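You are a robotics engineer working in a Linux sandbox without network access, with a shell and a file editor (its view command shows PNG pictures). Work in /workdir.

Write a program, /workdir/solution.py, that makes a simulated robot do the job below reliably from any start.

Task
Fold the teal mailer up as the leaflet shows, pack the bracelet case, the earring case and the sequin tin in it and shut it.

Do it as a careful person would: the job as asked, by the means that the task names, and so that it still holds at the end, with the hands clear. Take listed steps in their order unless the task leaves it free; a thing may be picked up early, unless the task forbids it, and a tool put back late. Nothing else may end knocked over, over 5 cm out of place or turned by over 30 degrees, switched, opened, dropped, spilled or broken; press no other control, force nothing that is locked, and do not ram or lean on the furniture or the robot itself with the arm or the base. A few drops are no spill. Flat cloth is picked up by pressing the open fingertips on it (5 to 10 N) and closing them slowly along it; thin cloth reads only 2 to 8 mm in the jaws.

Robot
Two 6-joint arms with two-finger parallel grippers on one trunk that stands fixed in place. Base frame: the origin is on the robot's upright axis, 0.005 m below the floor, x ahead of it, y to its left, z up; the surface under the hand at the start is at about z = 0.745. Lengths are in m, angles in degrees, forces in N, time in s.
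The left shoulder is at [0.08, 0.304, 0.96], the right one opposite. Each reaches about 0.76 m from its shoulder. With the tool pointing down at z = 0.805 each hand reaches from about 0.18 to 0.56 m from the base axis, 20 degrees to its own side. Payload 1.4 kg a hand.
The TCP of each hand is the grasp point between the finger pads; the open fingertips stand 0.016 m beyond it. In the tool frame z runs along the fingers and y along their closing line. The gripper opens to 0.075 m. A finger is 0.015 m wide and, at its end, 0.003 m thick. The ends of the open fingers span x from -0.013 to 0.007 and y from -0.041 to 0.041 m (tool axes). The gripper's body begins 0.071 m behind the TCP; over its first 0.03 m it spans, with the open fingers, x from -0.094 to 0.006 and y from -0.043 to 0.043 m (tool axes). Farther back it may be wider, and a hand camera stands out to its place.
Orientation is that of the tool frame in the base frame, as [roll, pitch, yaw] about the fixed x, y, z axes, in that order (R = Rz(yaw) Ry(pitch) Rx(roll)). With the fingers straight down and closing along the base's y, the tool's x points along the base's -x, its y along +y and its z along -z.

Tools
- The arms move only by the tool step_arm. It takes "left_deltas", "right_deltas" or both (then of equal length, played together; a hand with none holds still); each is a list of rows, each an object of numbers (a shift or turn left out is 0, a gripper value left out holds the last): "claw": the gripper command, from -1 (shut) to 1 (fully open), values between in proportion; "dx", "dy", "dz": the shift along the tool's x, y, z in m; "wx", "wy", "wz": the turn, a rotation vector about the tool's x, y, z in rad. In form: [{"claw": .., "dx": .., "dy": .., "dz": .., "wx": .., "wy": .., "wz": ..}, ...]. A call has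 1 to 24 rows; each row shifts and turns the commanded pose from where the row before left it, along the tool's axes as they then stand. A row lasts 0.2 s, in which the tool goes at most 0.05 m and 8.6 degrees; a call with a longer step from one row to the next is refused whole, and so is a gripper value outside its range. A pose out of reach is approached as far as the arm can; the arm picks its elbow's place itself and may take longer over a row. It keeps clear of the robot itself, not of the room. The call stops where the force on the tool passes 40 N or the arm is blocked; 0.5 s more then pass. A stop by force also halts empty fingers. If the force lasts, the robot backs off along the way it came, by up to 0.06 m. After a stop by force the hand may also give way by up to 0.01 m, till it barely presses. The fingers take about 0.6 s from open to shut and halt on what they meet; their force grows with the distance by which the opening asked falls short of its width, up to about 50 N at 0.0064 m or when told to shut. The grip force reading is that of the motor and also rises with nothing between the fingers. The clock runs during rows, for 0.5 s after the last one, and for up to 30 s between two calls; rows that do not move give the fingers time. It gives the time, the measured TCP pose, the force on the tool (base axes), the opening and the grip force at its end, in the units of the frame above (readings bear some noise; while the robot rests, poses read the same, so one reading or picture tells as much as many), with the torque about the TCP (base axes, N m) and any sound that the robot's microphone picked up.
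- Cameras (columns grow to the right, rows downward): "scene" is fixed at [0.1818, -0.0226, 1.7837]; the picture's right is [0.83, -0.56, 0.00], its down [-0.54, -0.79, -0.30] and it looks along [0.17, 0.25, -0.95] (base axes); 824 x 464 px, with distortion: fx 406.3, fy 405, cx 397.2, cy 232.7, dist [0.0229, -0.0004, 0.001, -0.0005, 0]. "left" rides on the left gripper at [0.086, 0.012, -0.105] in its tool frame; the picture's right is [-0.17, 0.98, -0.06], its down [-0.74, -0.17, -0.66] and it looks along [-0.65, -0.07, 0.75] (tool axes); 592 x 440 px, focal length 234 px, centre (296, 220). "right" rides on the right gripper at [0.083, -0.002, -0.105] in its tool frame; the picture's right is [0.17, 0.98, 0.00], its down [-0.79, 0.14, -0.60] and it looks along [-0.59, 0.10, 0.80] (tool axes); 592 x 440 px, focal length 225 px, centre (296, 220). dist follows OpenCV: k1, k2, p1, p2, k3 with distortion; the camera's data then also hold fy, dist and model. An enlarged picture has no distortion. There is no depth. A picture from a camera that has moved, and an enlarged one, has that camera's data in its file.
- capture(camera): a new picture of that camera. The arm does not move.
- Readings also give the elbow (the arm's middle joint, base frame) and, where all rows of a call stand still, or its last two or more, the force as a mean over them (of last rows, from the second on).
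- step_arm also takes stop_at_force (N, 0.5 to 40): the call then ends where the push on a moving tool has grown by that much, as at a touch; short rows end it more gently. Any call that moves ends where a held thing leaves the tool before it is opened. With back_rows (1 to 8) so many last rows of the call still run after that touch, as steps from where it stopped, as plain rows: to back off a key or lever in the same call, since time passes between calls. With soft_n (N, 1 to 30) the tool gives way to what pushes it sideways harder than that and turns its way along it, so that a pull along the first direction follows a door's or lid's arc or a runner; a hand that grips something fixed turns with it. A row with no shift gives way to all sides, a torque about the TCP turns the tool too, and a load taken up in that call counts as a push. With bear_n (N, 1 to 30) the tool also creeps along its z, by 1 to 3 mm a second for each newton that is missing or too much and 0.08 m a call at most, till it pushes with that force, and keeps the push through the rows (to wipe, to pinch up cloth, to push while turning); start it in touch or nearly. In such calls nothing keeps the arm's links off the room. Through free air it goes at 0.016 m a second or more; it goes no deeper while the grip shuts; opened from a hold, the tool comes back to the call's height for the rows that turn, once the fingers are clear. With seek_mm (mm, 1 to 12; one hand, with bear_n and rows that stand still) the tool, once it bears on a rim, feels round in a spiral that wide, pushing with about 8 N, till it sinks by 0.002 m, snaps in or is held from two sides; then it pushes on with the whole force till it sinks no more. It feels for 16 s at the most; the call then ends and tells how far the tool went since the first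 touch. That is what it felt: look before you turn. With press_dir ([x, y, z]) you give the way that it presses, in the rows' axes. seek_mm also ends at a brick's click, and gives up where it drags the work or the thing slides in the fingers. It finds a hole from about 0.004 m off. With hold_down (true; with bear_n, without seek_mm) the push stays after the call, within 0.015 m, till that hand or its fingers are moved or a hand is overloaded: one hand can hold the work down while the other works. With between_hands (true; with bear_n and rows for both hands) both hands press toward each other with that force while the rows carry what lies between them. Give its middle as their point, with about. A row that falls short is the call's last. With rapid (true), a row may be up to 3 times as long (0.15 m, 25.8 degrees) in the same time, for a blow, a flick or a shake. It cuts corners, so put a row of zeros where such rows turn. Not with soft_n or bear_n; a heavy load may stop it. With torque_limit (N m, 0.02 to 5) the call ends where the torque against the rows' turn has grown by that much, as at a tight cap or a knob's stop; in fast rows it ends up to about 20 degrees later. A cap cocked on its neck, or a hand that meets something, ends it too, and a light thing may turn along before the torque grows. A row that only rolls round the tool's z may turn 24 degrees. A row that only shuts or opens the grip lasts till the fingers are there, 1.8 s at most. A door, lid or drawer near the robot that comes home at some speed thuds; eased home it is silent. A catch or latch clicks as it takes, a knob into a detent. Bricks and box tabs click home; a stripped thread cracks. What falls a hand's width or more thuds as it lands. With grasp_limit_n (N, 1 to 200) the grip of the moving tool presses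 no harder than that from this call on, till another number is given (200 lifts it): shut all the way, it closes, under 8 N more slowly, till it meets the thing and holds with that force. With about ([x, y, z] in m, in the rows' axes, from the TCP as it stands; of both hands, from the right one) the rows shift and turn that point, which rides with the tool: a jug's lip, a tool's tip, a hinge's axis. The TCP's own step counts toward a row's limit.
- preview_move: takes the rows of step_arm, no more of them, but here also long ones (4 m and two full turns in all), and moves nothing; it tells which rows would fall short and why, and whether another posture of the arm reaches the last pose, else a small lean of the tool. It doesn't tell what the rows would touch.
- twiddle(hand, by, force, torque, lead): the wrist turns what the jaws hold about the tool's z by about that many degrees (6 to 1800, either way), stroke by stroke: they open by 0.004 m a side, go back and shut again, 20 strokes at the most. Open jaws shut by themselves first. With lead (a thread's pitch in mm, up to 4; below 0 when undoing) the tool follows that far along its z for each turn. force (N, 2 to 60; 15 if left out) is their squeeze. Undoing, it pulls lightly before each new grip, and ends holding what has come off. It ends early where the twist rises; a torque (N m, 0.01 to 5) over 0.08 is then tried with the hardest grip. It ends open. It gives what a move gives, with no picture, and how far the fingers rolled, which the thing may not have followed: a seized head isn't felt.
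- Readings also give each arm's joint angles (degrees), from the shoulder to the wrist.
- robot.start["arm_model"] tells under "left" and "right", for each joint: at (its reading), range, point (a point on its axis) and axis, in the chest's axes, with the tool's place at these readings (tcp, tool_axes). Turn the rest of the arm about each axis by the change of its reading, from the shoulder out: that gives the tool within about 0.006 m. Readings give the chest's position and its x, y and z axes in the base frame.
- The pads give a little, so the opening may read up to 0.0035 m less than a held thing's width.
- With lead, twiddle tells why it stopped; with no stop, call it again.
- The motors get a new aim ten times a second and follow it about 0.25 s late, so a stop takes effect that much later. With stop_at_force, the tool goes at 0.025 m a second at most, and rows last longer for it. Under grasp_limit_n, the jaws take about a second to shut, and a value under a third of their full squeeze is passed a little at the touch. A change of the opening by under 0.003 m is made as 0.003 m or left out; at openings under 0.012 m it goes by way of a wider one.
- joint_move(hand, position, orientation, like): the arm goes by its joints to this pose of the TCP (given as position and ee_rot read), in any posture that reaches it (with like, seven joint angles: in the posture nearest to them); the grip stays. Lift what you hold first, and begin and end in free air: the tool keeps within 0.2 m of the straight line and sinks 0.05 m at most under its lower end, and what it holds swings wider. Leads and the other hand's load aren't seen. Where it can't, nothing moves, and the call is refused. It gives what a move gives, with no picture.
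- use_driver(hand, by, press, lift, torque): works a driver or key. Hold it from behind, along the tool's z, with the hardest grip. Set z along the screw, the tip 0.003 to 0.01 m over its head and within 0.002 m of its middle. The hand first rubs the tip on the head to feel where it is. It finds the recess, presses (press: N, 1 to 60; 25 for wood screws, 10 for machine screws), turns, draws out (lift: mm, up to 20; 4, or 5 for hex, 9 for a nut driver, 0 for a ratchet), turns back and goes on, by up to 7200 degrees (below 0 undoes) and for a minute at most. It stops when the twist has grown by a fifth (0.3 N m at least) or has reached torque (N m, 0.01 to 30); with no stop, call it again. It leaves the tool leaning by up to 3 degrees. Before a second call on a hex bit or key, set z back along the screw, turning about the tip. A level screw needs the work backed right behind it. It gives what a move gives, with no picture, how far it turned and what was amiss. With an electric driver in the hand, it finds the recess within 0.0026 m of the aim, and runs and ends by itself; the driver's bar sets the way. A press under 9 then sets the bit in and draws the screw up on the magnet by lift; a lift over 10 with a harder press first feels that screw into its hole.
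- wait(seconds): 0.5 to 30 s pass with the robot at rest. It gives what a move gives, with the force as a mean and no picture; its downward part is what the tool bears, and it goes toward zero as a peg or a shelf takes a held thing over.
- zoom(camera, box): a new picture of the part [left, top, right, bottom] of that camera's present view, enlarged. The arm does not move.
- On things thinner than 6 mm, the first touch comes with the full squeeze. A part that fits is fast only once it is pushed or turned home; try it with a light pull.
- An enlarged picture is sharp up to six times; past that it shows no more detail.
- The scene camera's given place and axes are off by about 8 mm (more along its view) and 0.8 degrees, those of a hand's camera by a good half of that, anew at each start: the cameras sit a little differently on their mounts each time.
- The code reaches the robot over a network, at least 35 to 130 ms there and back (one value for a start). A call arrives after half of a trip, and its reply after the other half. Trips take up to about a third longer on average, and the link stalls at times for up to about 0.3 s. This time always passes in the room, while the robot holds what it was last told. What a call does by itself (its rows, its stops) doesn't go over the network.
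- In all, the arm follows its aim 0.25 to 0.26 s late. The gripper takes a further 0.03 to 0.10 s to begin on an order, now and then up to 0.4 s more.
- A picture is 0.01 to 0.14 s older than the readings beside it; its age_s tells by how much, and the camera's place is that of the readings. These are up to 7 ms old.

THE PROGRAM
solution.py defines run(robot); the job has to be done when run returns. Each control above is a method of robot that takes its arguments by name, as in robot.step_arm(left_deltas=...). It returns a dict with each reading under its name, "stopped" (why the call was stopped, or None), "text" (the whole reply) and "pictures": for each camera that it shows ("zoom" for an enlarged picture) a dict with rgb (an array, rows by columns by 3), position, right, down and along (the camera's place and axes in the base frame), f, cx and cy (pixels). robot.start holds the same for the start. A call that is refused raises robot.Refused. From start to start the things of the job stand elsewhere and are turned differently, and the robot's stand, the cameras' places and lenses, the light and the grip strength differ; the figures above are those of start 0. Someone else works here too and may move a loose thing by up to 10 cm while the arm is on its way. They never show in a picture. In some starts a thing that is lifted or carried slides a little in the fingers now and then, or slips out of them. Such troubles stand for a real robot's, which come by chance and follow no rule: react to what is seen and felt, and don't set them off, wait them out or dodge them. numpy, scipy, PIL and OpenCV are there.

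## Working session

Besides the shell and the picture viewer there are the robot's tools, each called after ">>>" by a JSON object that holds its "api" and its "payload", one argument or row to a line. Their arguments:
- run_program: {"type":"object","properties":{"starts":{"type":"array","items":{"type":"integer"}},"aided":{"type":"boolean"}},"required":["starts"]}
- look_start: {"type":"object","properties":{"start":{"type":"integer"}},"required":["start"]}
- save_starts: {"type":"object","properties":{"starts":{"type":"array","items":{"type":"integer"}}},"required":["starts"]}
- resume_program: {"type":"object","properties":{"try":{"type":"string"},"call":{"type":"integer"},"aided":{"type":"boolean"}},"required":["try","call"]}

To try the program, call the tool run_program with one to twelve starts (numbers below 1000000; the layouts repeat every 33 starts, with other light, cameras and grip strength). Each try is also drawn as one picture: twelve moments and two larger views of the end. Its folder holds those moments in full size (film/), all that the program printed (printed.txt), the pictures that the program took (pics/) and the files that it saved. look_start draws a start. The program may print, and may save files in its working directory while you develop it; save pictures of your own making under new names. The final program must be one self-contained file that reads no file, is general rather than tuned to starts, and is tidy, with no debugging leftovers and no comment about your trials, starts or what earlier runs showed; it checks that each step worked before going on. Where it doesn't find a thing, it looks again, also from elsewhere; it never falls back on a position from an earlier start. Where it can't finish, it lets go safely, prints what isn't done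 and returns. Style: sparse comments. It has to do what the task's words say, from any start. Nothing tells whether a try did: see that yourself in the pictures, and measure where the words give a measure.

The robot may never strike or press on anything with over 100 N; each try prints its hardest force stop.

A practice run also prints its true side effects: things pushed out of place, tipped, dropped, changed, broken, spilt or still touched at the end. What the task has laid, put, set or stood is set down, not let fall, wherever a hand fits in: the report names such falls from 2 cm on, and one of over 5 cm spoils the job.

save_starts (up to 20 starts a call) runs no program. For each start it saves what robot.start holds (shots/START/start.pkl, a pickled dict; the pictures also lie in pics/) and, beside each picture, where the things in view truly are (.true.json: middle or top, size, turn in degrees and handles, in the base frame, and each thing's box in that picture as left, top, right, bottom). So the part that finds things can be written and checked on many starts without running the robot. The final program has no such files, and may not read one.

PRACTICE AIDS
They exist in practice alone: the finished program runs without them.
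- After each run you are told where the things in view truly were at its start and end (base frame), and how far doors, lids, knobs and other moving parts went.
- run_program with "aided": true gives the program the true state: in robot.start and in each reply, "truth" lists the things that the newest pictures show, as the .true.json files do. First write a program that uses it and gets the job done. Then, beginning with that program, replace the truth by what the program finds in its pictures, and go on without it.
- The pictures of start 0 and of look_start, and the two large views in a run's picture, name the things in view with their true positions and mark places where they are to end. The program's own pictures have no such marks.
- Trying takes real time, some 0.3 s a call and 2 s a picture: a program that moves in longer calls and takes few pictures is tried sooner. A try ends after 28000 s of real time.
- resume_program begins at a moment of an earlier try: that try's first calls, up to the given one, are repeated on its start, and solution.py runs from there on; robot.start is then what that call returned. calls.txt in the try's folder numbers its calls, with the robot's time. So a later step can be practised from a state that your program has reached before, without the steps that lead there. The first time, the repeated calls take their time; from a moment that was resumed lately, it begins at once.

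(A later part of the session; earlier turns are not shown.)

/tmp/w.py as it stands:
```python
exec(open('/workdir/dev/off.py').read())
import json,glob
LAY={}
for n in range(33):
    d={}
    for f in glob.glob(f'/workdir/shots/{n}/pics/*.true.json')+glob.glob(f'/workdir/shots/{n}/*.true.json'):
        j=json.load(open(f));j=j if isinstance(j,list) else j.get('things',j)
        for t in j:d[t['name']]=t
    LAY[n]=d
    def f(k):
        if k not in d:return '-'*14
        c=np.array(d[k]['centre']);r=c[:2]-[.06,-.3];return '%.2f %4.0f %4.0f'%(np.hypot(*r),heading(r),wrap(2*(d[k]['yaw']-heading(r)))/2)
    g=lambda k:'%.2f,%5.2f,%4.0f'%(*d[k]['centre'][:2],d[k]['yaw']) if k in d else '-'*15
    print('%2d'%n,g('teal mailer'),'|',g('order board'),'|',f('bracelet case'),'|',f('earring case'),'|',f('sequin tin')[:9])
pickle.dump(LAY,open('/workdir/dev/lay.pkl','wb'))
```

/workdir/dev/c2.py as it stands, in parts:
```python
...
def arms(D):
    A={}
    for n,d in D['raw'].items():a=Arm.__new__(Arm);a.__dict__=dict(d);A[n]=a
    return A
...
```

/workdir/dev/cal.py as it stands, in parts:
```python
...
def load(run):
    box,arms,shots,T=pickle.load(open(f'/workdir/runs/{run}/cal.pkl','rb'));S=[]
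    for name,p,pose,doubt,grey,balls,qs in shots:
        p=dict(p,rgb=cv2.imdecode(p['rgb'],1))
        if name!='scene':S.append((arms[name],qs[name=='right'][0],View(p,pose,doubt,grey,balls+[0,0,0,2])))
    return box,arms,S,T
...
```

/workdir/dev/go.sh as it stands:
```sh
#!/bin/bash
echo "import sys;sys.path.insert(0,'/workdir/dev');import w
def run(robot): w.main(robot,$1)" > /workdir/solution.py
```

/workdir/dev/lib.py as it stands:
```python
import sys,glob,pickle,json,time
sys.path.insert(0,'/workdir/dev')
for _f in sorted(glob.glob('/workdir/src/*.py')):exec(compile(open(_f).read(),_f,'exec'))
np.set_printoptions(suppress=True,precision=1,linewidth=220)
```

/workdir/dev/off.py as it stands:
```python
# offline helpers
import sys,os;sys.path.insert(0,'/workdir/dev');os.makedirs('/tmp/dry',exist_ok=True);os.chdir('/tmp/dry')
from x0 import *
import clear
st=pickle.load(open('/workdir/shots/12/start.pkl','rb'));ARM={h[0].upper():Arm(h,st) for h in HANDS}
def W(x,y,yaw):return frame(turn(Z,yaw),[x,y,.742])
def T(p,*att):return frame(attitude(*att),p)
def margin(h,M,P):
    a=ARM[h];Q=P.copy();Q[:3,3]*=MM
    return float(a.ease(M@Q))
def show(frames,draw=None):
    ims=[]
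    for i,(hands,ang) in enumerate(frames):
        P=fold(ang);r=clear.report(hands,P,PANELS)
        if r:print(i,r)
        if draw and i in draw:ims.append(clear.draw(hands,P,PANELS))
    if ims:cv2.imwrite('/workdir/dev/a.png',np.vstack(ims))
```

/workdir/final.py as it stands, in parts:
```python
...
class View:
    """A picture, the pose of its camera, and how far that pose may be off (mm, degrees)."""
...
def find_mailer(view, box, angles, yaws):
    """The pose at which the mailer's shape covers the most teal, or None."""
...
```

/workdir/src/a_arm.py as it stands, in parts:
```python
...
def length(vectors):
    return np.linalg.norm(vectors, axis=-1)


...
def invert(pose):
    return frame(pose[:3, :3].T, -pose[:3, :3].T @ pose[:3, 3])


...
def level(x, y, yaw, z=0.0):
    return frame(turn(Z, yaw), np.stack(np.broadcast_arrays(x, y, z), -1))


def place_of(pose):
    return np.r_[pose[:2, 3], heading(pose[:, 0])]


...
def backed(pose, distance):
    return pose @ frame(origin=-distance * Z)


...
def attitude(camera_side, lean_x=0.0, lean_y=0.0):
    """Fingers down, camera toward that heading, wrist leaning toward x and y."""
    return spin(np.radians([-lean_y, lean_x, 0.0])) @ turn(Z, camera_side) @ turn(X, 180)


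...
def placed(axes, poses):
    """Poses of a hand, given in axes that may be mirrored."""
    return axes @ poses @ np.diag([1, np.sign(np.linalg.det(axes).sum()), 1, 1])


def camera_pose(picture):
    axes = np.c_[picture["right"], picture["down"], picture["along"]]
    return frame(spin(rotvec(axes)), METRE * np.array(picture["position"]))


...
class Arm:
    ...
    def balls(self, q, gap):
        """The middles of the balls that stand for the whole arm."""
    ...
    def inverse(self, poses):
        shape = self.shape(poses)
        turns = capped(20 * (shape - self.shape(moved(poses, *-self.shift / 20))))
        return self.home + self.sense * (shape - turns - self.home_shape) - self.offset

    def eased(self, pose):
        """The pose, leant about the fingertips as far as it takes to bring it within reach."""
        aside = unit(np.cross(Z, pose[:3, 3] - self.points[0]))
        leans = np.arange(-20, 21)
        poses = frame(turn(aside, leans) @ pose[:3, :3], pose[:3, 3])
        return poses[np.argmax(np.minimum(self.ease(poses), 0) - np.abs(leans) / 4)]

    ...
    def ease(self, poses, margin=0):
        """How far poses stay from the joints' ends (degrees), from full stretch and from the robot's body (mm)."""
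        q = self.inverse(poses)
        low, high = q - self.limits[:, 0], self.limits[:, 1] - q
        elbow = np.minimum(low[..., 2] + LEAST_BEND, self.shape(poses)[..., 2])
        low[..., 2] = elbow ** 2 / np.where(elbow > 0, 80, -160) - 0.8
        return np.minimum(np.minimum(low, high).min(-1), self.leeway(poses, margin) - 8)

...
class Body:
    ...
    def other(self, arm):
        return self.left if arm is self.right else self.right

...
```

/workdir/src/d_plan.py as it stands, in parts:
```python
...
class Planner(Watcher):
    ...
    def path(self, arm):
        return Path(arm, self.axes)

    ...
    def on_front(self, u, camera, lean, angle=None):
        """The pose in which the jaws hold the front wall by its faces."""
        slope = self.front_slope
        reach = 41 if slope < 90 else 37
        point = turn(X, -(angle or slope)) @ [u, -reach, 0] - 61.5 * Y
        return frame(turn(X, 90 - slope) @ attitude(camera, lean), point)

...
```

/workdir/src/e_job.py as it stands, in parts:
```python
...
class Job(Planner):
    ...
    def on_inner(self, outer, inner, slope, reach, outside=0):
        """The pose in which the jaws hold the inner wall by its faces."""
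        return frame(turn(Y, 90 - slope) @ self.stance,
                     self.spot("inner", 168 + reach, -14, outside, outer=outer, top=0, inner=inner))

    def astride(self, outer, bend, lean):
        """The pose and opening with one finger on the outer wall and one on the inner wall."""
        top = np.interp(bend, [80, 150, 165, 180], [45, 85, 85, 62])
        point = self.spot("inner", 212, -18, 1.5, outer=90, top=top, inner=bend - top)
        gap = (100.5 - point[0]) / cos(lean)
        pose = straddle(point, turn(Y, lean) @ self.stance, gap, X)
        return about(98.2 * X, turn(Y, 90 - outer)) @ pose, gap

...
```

```bash
cd /workdir && sed -n 440,560p runs/143_start355/calls.txt | awk '{printf "%s:%s(%.1f) ",$1,substr($4,1,1),$2-p; p=$2}'; echo; ls runs/143_start355/pics | tr '\n' ' ' | cut -c1-2600; cat dev/mm.py
```

```text
440:s(833.9) 441:s(2.9) 442:s(1.0) 443:s(1.0) 444:s(0.9) 445:s(1.0) 446:s(0.9) 447:s(1.0) 448:s(1.0) 449:s(1.0) 450:s(2.9) 451:c(0.1) 452:z(0.1) 453:s(2.1) 454:s(0.8) 455:s(1.4) 456:s(0.7) 457:s(0.8) 458:s(1.4) 459:s(0.9) 460:s(1.0) 461:s(1.1) 462:s(0.9) 463:s(1.0) 464:s(1.0) 465:s(4.2) 466:s(4.2) 467:c(0.1) 468:z(0.1) 469:s(1.9) 470:s(0.8) 471:s(1.4) 472:s(0.9) 473:s(1.2) 474:s(1.0) 475:s(0.9) 476:s(5.1) 477:s(2.2) 478:s(1.4) 479:s(1.7) 480:s(1.8) 481:s(3.0) 482:s(3.9) 483:s(1.8) 484:s(2.2) 485:s(2.0) 486:c(0.0) 487:s(4.4) 488:z(0.1) 489:s(12.2) 490:s(2.0) 491:c(0.1) 492:z(0.1) 493:s(1.3) 494:s(0.7) 495:s(1.6) 496:s(4.2) 497:s(3.4) 498:s(2.5) 499:c(0.1) 500:z(0.1) 501:s(4.0) 502:s(4.6) 503:c(0.0) 504:c(0.1) 505:z(0.1) 506:s(1.5) 507:s(0.7) 508:s(1.6) 509:s(4.2) 510:s(1.1) 511:s(1.8) 512:s(0.8) 513:s(2.8) 514:s(2.2) 515:s(2.6) 516:s(3.2) 517:s(1.0) 518:s(0.8) 519:s(1.4) 520:s(2.3) 521:s(1.0) 522:s(0.9) 523:s(1.0) 524:s(1.0) 525:s(0.9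) 526:s(1.0) 527:s(1.0) 528:s(1.4) 529:j(0.7) 530:j(0.8) 531:s(1.9) 532:s(2.0) 533:s(2.0) 534:s(2.0) 535:s(2.3) 536:s(4.6) 537:z(0.1) 538:s(5.9) 539:c(0.1) 540:s(3.9) 541:z(0.0) 542:c(2.0) 543:s(3.5) 544:s(4.4) 545:c(0.1) 546:c(0.1) 547:z(0.1) 548:s(1.4) 549:s(1.6) 550:s(4.0) 551:s(1.1) 552:s(1.9) 553:s(2.8) 554:s(1.4) 555:s(1.4) 556:s(0.9) 557:s(1.0) 558:s(0.9) 559:s(1.0) 560:s(1.0) 
000_left.json 000_left.png 000_right.json 000_right.png 000_scene.json 000_scene.png 003_scene.json 003_scene.png 004_left.json 004_left.png 008_left.json 008_left.png 010_left.json 010_left.png 013_left.json 013_left.png 015_left.json 015_left.png 017_left.json 017_left.png 019_scene.json 019_scene.png 023_right.json 023_right.png 025_right.json 025_right.png 028_right.json 028_right.png 030_right.json 030_right.png 032_right.json 032_right.png 034_scene.json 034_scene.png 037_scene.json 037_scene.png 038_zoom.json 038_zoom.png 040_left.json 040_left.png 042_left.json 042_left.png 043_zoom.json 043_zoom.png 056_left.json 056_left.png 057_zoom.json 057_zoom.png 060_left.json 060_left.png 061_zoom.json 061_zoom.png 073_left.json 073_left.png 074_zoom.json 074_zoom.png 076_left.json 076_left.png 077_zoom.json 077_zoom.png 089_left.json 089_left.png 090_zoom.json 090_zoom.png 092_left.json 092_left.png 093_zoom.json 093_zoom.png 103_left.json 103_left.png 104_zoom.json 104_zoom.png 107_left.json 107_left.png 108_zoom.json 108_zoom.png 117_left.json 117_left.png 118_zoom.json 118_zoom.png 122_left.json 122_left.png 123_zoom.json 123_zoom.png 133_left.json 133_left.png 134_zoom.json 134_zoom.png 136_left.json 136_left.png 137_zoom.json 137_zoom.png 145_left.json 145_left.png 146_zoom.json 146_zoom.png 150_right.json 150_right.png 151_zoom.json 151_zoom.png 159_right.json 159_right.png 160_zoom.json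 160_zoom.png 165_left.json 165_left.png 166_right.json 166_right.png 167_zoom.json 167_zoom.png 190_left.json 190_left.png 191_zoom.json 191_zoom.png 214_right.json 214_right.png 217_zoom.json 217_zoom.png 220_right.json 220_right.png 221_zoom.json 221_zoom.png 228_right.json 228_right.png 229_zoom.json 229_zoom.png 234_right.json 234_right.png 235_left.json 235_left.png 236_zoom.json 236_zoom.png 271_right.json 271_right.png 272_left.json 272_left.png 276_zoom.json 276_zoom.png 279_right.json 279_right.png 280_left.json 280_left.png 281_zoom.json 281_zoom.png 304_right.json 304_right.png 305_left.json 305_left.png 309_zoom.json 309_zoom.png 312_left.json 312_left.png 313_zoom.json 313_zoom.png 322_left.json 322_left.png 323_zoom.json 323_zoom.png 328_right.json 328_right.png 329_left.json 329_left.png 330_zoom.json 330_zoom.png 349_right.json 349_right.png 350_left.json 350_left.png 353_zoom.json 353_zoom.png 357_left.json 357_left.png 358_zoom.json 358_zoom.png 365_left.json 365_left.png 366_zoom.json 366_zoom.png 370_right.json 370_right.png 371_left.json 371_left.png 372_zoom.json 372_zoom.png 387_right.json 387_right.png 388_left.json 388_left.png 391_zoom.jso
"""mm.py run cols width names... -> dev/a.png"""
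import sys;from PIL import Image,ImageDraw
d=f'/workdir/runs/{sys.argv[1]}/pics/';c=int(sys.argv[2]);w=int(sys.argv[3]);N=sys.argv[4:];h=w*3//4
M=Image.new('RGB',(c*w,-(-len(N)//c)*h))
for i,n in enumerate(N):
    im=Image.open(d+n+'.png').convert('RGB');im.thumbnail((w,h));im=im.point(lambda v:255*(v/255)**.75);ImageDraw.Draw(im).text((3,3),n,fill='yellow');M.paste(im,(i%c*w,i//c*h))
M.save('/workdir/dev/a.png')
```

```bash
cd /workdir && ls runs/143_start355/pics | grep png | awk -F_ '$1>500 && $1<620' | tr '\n' ' '; cat > dev/y3.py <<'E'
import os;os.chdir('/tmp')
import sys;sys.path.insert(0,'/workdir/dev');import w
from w import *
s=Job.__new__(Job);n,T,s.__dict__=pickle.load(open('/workdir/runs/150_start385/ck01.pkl','rb'))
s.angles|={'front':89,'back':88,'lid':-8,'tuck':13,'left front ear':84,'left back ear':83,'right front ear':90,'right back ear':90}
for s.side in SIGN:
  arm=s.arms[s.side];h=s.other(arm)
  for p in eval(sys.argv[1]):
    s.box=level(*p,s.box[2,3]);o=f'{s.side} {p}'
    for way,tilt in product(FRONT_HOLDS,SIDE_TILTS):
        s.stance=attitude(270,0,-tilt);A=arm.balls(arm.inverse(placed(s.axes,s.on_inner(97,7,104,46))),3);B=h.balls(h.inverse(placed(s.axes,s.on_front(*way))),3)
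        d=length(A[:,None]-B)-RADII-RADII[:,None];i=np.unravel_index(d.argmin(),d.shape);o+=f' |{way[2]},{tilt}: {d.min():.0f}@{i[0]},{i[1]} L{min(d[LINKS].min(),d[:,LINKS].min()):.0f}'
    print(o)
E
python3 dev/y3.py "[(410,110,-90),(410,250,-90),(410,110,-110),(410,110,-70)]"
```

```text
501_zoom.png 517_right.png 518_zoom.png 536_right.png 539_zoom.png 542_left.png 543_zoom.png 550_left.png 551_zoom.png 554_left.png 555_right.png 556_zoom.png 589_zoom.png 591_left.png 594_zoom.png 595_scene.png 598_left.png 599_right.png 600_zoom.png 617_left.png 618_zoom.png left (410, 110, -90) |-18,10: -10@23,27 L-10 |-18,20: -14@23,27 L-14 |-18,32: -6@23,27 L-6 |-30,10: 23@23,27 L23 |-30,20: 20@23,27 L20 |-30,32: 24@27,27 L24
left (410, 250, -90) |-18,10: -26@28,21 L-26 |-18,20: -30@23,16 L-30 |-18,32: -31@23,7 L-26 |-30,10: 21@23,27 L21 |-30,20: 16@23,27 L16 |-30,32: 20@23,27 L20
left (410, 110, -110) |-18,10: -10@23,27 L-10 |-18,20: -22@23,27 L-22 |-18,32: -23@23,27 L-23 |-30,10: 19@23,27 L19 |-30,20: 10@23,27 L10 |-30,32: 11@23,27 L11
left (410, 110, -70) |-18,10: 3@23,27 L3 |-18,20: -6@27,27 L-6 |-18,32: -28@27,28 L-28 |-30,10: 30@27,27 L30 |-30,20: 22@27,27 L22 |-30,32: 11@27,28 L11
right (410, 110, -90) |-18,10: 21@5,27 L21 |-18,20: -10@27,27 L-10 |-18,32: -28@27,28 L-28 |-30,10: 60@18,27 L60 |-30,20: 23@27,27 L23 |-30,32: 8@27,28 L8
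right (410, 250, -90) |-18,10: 156@24,33 L156 |-18,20: 122@24,31 L122 |-18,32: 82@24,31 L82 |-30,10: 168@24,33 L168 |-30,20: 137@24,33 L137 |-30,32: 101@24,33 L101
right (410, 110, -110) |-18,10: 17@18,28 L17 |-18,20: -32@27,28 L-32 |-18,32: -44@27,28 L-44 |-30,10: 50@18,28 L50 |-30,20: -2@27,28 L-2 |-30,32: -7@27,28 L-7
right (410, 110, -70) |-18,10: 17@18,27 L17 |-18,20: -17@23,27 L-17 |-18,32: -8@23,27 L-8 |-30,10: 47@18,27 L47 |-30,20: 20@23,27 L20 |-30,32: 21@27,27 L21
```

```bash
cd /workdir && python3 dev/mm.py 143_start355 4 480 554_left 555_right 556_zoom 589_zoom && cat > dev/y4.py <<'E'
import os;os.chdir('/tmp')
import sys;sys.path.insert(0,'/workdir/dev');import w
from w import *
d='/workdir/runs/143_start355/pics/'
J=lambda n:json.load(open(d+n+'.json'))
print(J('555_right'))
E
python3 dev/y4.py; bash dev/go.sh "until=1"
```

```text
{'position': [0.349, 0.0639, 0.8961], 'right': [-0.9884, -0.1342, -0.0712], 'down': [-0.1126, 0.3323, 0.9364], 'along': [-0.102, 0.9336, -0.3435], 'f': 215.1, 'cx': 296.0, 'cy': 220.0, 'age_s': 0.044}
```

View /workdir/dev/a.png

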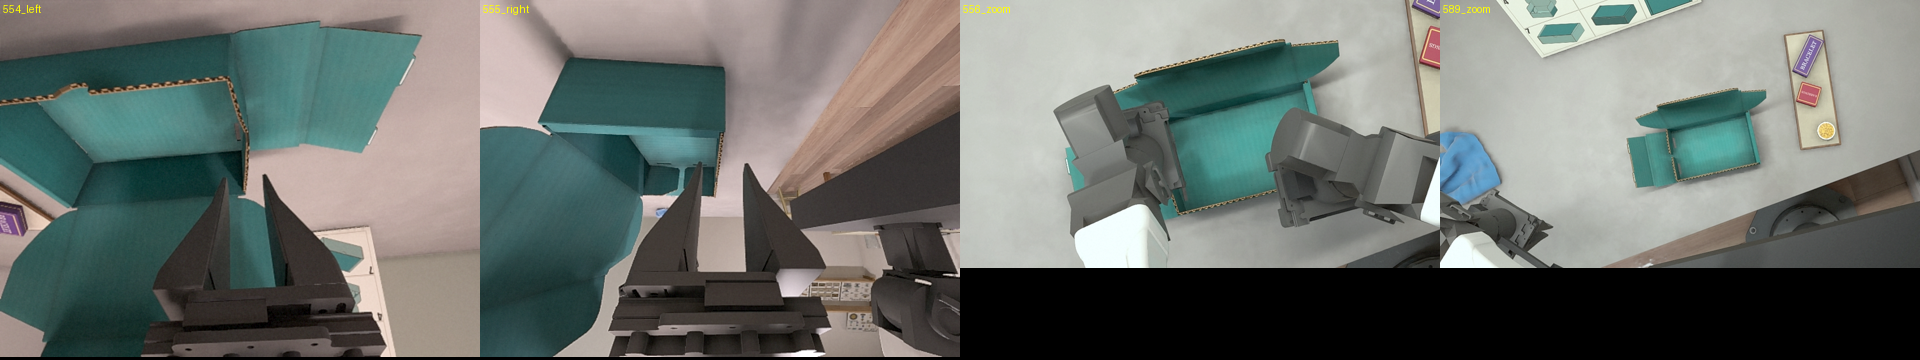

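>>> {"api": "run_program", "payload": {
  "starts": [355],
  "aided": true
}}

```text
start 355: the program ran to its end; ended at 57 s after 32 calls; force stops 0; side effects: none; picture: runs/151_start355/film.png
truly, at the start (base frame, m): teal mailer middle [0.413, 0.279, 0.748], turned -125.0 degrees; bracelet case middle [0.558, -0.04, 0.764], turned -39.0 degrees; teal mailer inside top [0.416, 0.276, 0.75], turned -125.0 degrees; earring case middle [0.465, -0.018, 0.764], turned 59.0 degrees; sequin tin middle [0.369, -0.036, 0.764], turned 58.0 degrees; teal mailer right inner wall middle [0.297, 0.117, 0.748], turned to 0.0 degrees (shut 90.0, open 0.0); teal mailer right front ear middle [0.267, 0.232, 0.748], turned to -0.0 degrees (shut 90.0, open 0.0); teal mailer front wall middle [0.337, 0.333, 0.748], turned to 0.0 degrees (shut 90.0, open 0.0); teal mailer right outer wall middle [0.338, 0.173, 0.748], turned to 0.0 degrees (shut 90.0, open 0.0); teal mailer right wall top middle [0.317, 0.144, 0.748], turned to 0.0 degrees (shut 90.0, open 0.0); order board middle [0.478, -0.032, 0.751], turned -96.0 degrees; teal mailer right back ear middle [0.417, 0.126, 0.748], turned to 0.0 degrees (shut 90.0, open 0.0); teal mailer back wall middle [0.489, 0.225, 0.748], turned to -0.0 degrees (shut 90.0, open 0.0); teal mailer left front ear middle [0.409, 0.432, 0.748], turned to -0.0 degrees (shut 90.0, open 0.0); teal mailer right lid wing middle [0.5, 0.081, 0.748], turned to 0.0 degrees (shut 90.0, open 0.0); teal mailer left outer wall middle [0.488, 0.385, 0.748], turned to 0.0 degrees (shut 90.0, open 0.0)
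truly, at the end (base frame, m): teal mailer middle [0.413, 0.279, 0.748], turned -125.0 degrees; bracelet case middle [0.558, -0.04, 0.764], turned -39.0 degrees; teal mailer inside top [0.416, 0.276, 0.75], turned -125.0 degrees; earring case middle [0.465, -0.018, 0.764], turned 59.0 degrees; sequin tin middle [0.369, -0.036, 0.764], turned 58.0 degrees; teal mailer left front ear middle [0.409, 0.432, 0.748], turned to -0.0 degrees (shut 90.0, open 0.0); teal mailer front wall middle [0.337, 0.333, 0.748], turned to 0.0 degrees (shut 90.0, open 0.0); teal mailer left wall top middle [0.509, 0.413, 0.748], turned to 0.0 degrees (shut 90.0, open 0.0); teal mailer left outer wall middle [0.488, 0.385, 0.748], turned to 0.0 degrees (shut 90.0, open 0.0); teal mailer left inner wall middle [0.528, 0.441, 0.748], turned to 0.0 degrees (shut 90.0, open 0.0); teal mailer right front ear middle [0.267, 0.232, 0.748], turned to -0.0 degrees (shut 90.0, open 0.0); order board middle [0.478, -0.032, 0.751], turned -96.0 degrees; teal mailer left back ear middle [0.559, 0.325, 0.748], turned to 0.0 degrees (shut 90.0, open 0.0); polishing cloth middle [0.482, 0.882, 0.764], its own corners [[0.524, 0.964, 0.747], [0.472, 0.965, 0.754], [0.47, 0.786, 0.747], [0.565, 0.879, 0.76]], 29% lying open
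truly, parts that move: teal mailer right inner wall turns from 90 (shut) to 0 (open) degrees: 0 at the start, 0 to 0 on the way, 0 at the end; teal mailer right front ear turns from 90 (shut) to 0 (open) degrees: -0 at the start, -0 to -0 on the way, -0 at the end; teal mailer front wall turns from 90 (shut) to 0 (open) degrees: 0 at the start, 0 to 0 on the way, 0 at the end; teal mailer right outer wall turns from 90 (shut) to 0 (open) degrees: 0 at the start, 0 to 0 on the way, 0 at the end; teal mailer right wall top turns from 90 (shut) to 0 (open) degrees: 0 at the start, 0 to 0 on the way, 0 at the end; teal mailer right back ear turns from 90 (shut) to 0 (open) degrees: 0 at the start, 0 to 0 on the way, 0 at the end; teal mailer back wall turns from 90 (shut) to 0 (open) degrees: -0 at the start, -0 to -0 on the way, -0 at the end; teal mailer left front ear turns from 90 (shut) to 0 (open) degrees: -0 at the start, -0 to -0 on the way, -0 at the end
```

```bash
cd /workdir && head -3 runs/151_start355/log.txt; cat >> dev/y4.py <<'E'
s=Job.__new__(Job);n,T,s.__dict__=pickle.load(open('/workdir/runs/151_start355/ck01.pkl','rb'))
s.angles|={'front':89,'back':88,'lid':-8,'tuck':13,'left front ear':84,'left back ear':83,'right front ear':90,'right back ear':90,'right outer':90,'right top':77,'right inner':102,'left outer':43,'left inner':15}
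p=J('589_zoom');p['rgb']=cv2.imread(d+'589_zoom.png')[...,::-1];v=View(p,s.scene_error@camera_pose(p),(2,.15),s.greys['scene'],MOUNTS)
f=Fit([v],find_mailer(v,s.box,s.angles,range(-140,-40,5)),s.angles,DRIFT);s.box=f.box;print(place_of(s.box),f.share,s.left.shift,s.right.shift)
s.side='left';arm=s.left;h=s.right
T=invert(s.box)@camera_pose(J('554_left'))@invert(arm.eye);print('left tool z in box',T[:3,2]*100)
for way,tilt in product(FRONT_HOLDS[1:],SIDE_TILTS):
  for key in((97,7,104,46),(86,12,98,46)):
    s.stance=attitude(270,0,-tilt);A=arm.balls(arm.inverse(placed(s.axes,s.on_inner(*key))),3);B=h.balls(h.inverse(placed(s.axes,s.on_front(*way))),3)
    D=length(A[:,None]-B)-RADII-RADII[:,None];print(way,tilt,[(int(D.flat[i]),*map(int,np.unravel_index(i,D.shape))) for i in np.argsort(D.ravel())[:5]],h.ease(placed(s.axes,s.on_front(*way))))
E
python3 dev/y4.py
```

```text
[0] find the mailer #2 t=2 real=0
  cal 10 [0.5 0.6 0.6] [-0.4 -0.9  0.4  1.2 -0.6 -0.2] [ 2.  -0.4 -3.9] [-0.2 -0.4 -0.1  1.5 -0.5  4.3] [-2.4 -0.8  6.4]
  box err [-1.   0.4 -2.4] 0.08 [0.747, 0.75]
{'position': [0.349, 0.0639, 0.8961], 'right': [-0.9884, -0.1342, -0.0712], 'down': [-0.1126, 0.3323, 0.9364], 'along': [-0.102, 0.9336, -0.3435], 'f': 215.1, 'cx': 296.0, 'cy': 220.0, 'age_s': 0.044}
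[393.7 231.4 -89.8] 0.893858447394807 [ 5.7 -0.3 -3.9] [ 4.8 -4.8 -5.1]
left tool z in box [ -0.4  34.9 -93.7]
(-52, 180, -30) 10 [(20, 23, 27), (39, 19, 21), (39, 19, 27), (39, 22, 27), (46, 19, 17)] 35.482694578354
(-52, 180, -30) 10 [(54, 23, 27), (62, 19, 27), (64, 19, 21), (67, 19, 17), (69, 22, 27)] 35.482694578354
(-52, 180, -30) 20 [(15, 23, 27), (33, 22, 27), (36, 19, 21), (38, 19, 27), (40, 19, 17)] 35.482694578354
(-52, 180, -30) 20 [(51, 23, 27), (61, 19, 27), (62, 19, 21), (63, 19, 17), (64, 22, 27)] 35.482694578354
(-52, 180, -30) 32 [(19, 23, 27), (31, 21, 27), (32, 22, 27), (36, 19, 21), (36, 19, 17)] 35.482694578354
(-52, 180, -30) 32 [(53, 23, 27), (59, 21, 27), (59, 19, 17), (61, 19, 21), (63, 22, 27)] 35.482694578354
```

```bash
cd /workdir && cat > dev/y5.py <<'E'
import os;os.chdir('/tmp')
import sys;sys.path.insert(0,'/workdir/dev');import w
from w import *
s=Job.__new__(Job);n,T,s.__dict__=pickle.load(open('/workdir/runs/150_start367/ck01.pkl','rb'))
s.side='left';print(s.left.limits.T)
for p in [(341,315,-94),(380,250,-90),(430,240,-90),(410,110,-90)]:
  s.box=level(*p,s.box[2,3])
  for tilt in SIDE_TILTS:
    s.stance=attitude(270,0,-tilt);o=f'{p} {tilt}'
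    for outer,k in((45,0),(39,0),(34,0),(28,0),(28,6)):
        P=placed(s.axes,np.array([backed(s.astride(outer,95+k,7-k)[0],b) for b in (0,55,75)]));o+=f' |{outer},{k} {s.left.ease(P).round()}>{np.array([s.left.ease(s.left.eased(x)) for x in P]).min():.0f}'
    print(o.replace('  ',' '),s.left.inverse(P)[2].round())
E
python3 dev/y5.py; grep -h -o "L\?R\?[LR]o=[0-9]* [LR]t=[3-6][0-9]" runs/12[49]_*/log.txt | cut -d' ' -f1 | cut -d= -f2 | sort -n | uniq -c | awk '{printf "%s:%s ",$2,$1}'
```

```text
[[-145.  -85.   22.  -85.    5. -115.]
 [ 170.  115.  172.   85.  175.  115.]]
(341, 315, -94) 10 |45,0 [ 6. -8. -13.]>0 |39,0 [ -3. -17. -23.]>-1 |34,0 [-11. -26. -40.]>-9 |28,0 [-20. -43. -44.]>-20 |28,6 [-11. -28. -40.]>-9 [-54.  88.   5. 125.  53. -73.]
(341, 315, -94) 20 |45,0 [15. 1. -4.]>0 |39,0 [ 6. -8. -14.]>0 |34,0 [ -2. -16. -22.]>-3 |28,0 [-12. -27. -35.]>-13 |28,6 [ -2. -17. -22.]>-3 [-59.  72.  53. 107.  47. -74.]
(341, 315, -94) 32 |45,0 [26. 10. 5.]>5 |39,0 [17. 2. -3.]>0 |34,0 [ 9. -6. -11.]>0 |28,0 [ -2. -15. -20.]>-7 |28,6 [ 8. -6. -11.]>0 [-65.  64.  71.  96.  40. -75.]
(380, 250, -90) 10 |45,0 [22. 8. 3.]>3 |39,0 [14. -0. -5.]>-0 |34,0 [ 6. -7. -13.]>0 |28,0 [ -3. -17. -22.]>-6 |28,6 [ 6. -8. -13.]>0 [-48.  66.  64.  98.  45. -64.]
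(380, 250, -90) 20 |45,0 [33. 19. 14.]>14 |39,0 [27. 11. 6.]>6 |34,0 [19. 4. -2.]>0 |28,0 [ 8. -6. -11.]>-0 |28,6 [19. 3. -2.]>0 [-53.  58.  80.  87.  39. -64.]
(380, 250, -90) 32 |45,0 [27. 24. 27.]>24 |39,0 [23. 25. 19.]>19 |34,0 [21. 17. 11.]>11 |28,0 [18. 7. 2.]>2 |28,6 [21. 17. 11.]>11 [-58.  50.  96.  74.  32. -63.]
(430, 240, -90) 10 |45,0 [22. 7. 2.]>2 |39,0 [13. -2. -7.]>0 |34,0 [ 5. -10. -16.]>-0 |28,0 [ -6. -23. -36.]>-10 |28,6 [ 5. -11. -16.]>-0 [-43.  72.  50. 101.  41. -59.]
(430, 240, -90) 20 |45,0 [32. 22. 17.]>17 |39,0 [28. 14. 8.]>8 |34,0 [22. 5. -0.]>0 |28,0 [ 11. -6. -11.]>-0 |28,6 [22. 5. -1.]>0 [-46.  61.  72.  86.  35. -56.]
(430, 240, -90) 32 |45,0 [27. 27. 28.]>27 |39,0 [22. 24. 25.]>22 |34,0 [19. 21. 19.]>19 |28,0 [15. 14. 7.]>7 |28,6 [19. 21. 18.]>18 [-51.  51.  93.  67.  28. -51.]
(410, 110, -90) 10 |45,0 [33. 34. 33.]>33 |39,0 [27. 29. 26.]>26 |34,0 [23. 26. 20.]>20 |28,0 [18. 17. 11.]>11 |28,6 [23. 26. 20.]>20 [-29.  48.  97.  65.  32. -41.]
(410, 110, -90) 20 |45,0 [32. 31. 31.]>31 |39,0 [26. 26. 26.]>26 |34,0 [21. 22. 23.]>21 |28,0 [15. 18. 19.]>15 |28,6 [21. 22. 23.]>21 [-33.  39. 114.  47.  28. -33.]
(410, 110, -90) 32 |45,0 [27. 28. 26.]>26 |39,0 [27. 23. 21.]>21 |34,0 [22. 18. 18.]>18 |28,0 [16. 13. 14.]>13 |28,6 [22. 18. 18.]>18 [-36.  29. 134.  18.  23. -18.]
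30:7 31:8 32:12 33:9 34:6 35:5 36:2 37:1 38:1 
```

```bash
cd /workdir && ls && wc -l src/*.py && cat dev/build.sh && cat dev/ed.py && grep -n "104" src/*.py && grep -n "astride" src/*.py
```

```text
calls.pkl
dev
final.py
joints.txt
log.txt
old
pics
runs
shots
solution.py
src
start0
trace.txt
   442 src/a_arm.py
   110 src/b_model.py
   343 src/c_sight.py
   414 src/d_plan.py
   946 src/e_job.py
  2255 total
#!/bin/bash
cd /workdir; python3 - <<'P'
import glob,re
t=''.join(open(f).read() for f in sorted(glob.glob('src/*.py')))
t=t.replace('    def report(self, *_):\n        pass\n\n','')
t=re.sub(r' *self\.report(_grip)?\(.*\n','',t)
open('final.py','w').write(t);compile(t,'final','exec')
print(len(t.split('\n')),'lines; long:',[i for i,l in enumerate(t.split('\n'),1) if len(l)>120],'report' in t)
names=set(re.findall(r'def (\w+)',t))|set(re.findall(r'\b[A-Z][A-Z_]{2,}\b',t))|set(re.findall(r'self\.(\w+)',t))
print('once:',[n for n in names if len(re.findall(r'\b'+n+r'\b',t))<2])
P
import glob
def sub(a,b,count=1):
    hits=[f for f in sorted(glob.glob('/workdir/src/*.py'))+['/workdir/dev/w.py'] if a in open(f).read()]
    assert len(hits)==1,(hits,a[:80])
    t=open(hits[0]).read();assert count==0 or t.count(a)==count,(t.count(a),a[:80]);open(hits[0],'w').write(t.replace(a,b))
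def method(name,new):
    """replace a whole def"""
    import re
    for f in sorted(glob.glob('/workdir/src/*.py')):
        t=open(f).read();m=re.search(r'^( *)def '+name+r'\(',t,re.M)
        if m:
            e=re.compile(r'\n+(?= {0,%d}[^ \n])|\n*\Z'%len(m[1])).search(t,m.end());open(f,'w').write(t[:m.start()]+new.strip('\n')+t[e.start():]);return
    raise KeyError(name)
src/e_job.py:414:            return {arm: [self.on_ear(80), backed(grip, 60), grip, self.on_inner(97, 7, 104, 46), self.on_top(10, 106),
src/e_job.py:472:        reach, least = np.interp(self.bend, [12, 28], [54, 42]), np.clip(begin + self.bend, 50, 104)
src/e_job.py:481:            slope = max(np.interp(outer, [8, 40, 97], [50, 75, 104]), least)
src/e_job.py:383:    def astride(self, outer, bend, lean):
src/e_job.py:422:        first = backed(self.on_ear(self.angle("back")) if flat else self.astride(45, 95, 7)[0], 60)
src/e_job.py:448:        self.approach((arm, backed(self.astride(45, 95, 7)[0], 60), 24),
src/e_job.py:507:        return [self.astride(45, 95, 7)[0], self.astride(90, 150, -6)[0], self.on_side(14, 47)]
src/e_job.py:510:        pose, gap = self.astride(self.angle("outer") - 6, 95, 7)
src/e_job.py:514:        pose, gap = self.astride(begin - 6, 95, 7)
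src/e_job.py:518:            pose, gap = self.astride(outer, 90, np.interp(outer, [begin, 90], [9, 18]))
src/e_job.py:522:            pose, gap = self.astride(90, bend, np.interp(bend, [90, 150, 180], [18, -6, 0]))
src/e_job.py:722:    def astride_wing(self, angle, outside=0):
src/e_job.py:738:            return {arm: grips + [self.beside_wing(40), *(self.astride_wing(angle)[0] for angle in (40, 110, 178))],
src/e_job.py:762:        return moved(self.astride_wing(angle, 14)[0], x=30)
src/e_job.py:765:        gap = self.astride_wing(self.angle("wing"), 14)[1]
src/e_job.py:769:        pose, gap = self.astride_wing(begin, 14)
src/e_job.py:774:                pose, gap = self.astride_wing(angle)
src/e_job.py:779:            pose, gap = self.astride_wing(angle)
src/e_job.py:811:    def astride_tuck(self, lid, tuck=TUCKED, outside=0, behind=0):
src/e_job.py:832:            return self.astride_tuck(self.angle("lid"), self.angle("tuck"), 18, 14)
src/e_job.py:835:            swing = [self.astride_tuck(lid)[0] for lid in (0, 40, 70)]
src/e_job.py:853:            pose, gap = self.astride_tuck(lid, tuck, 0, behind)
```

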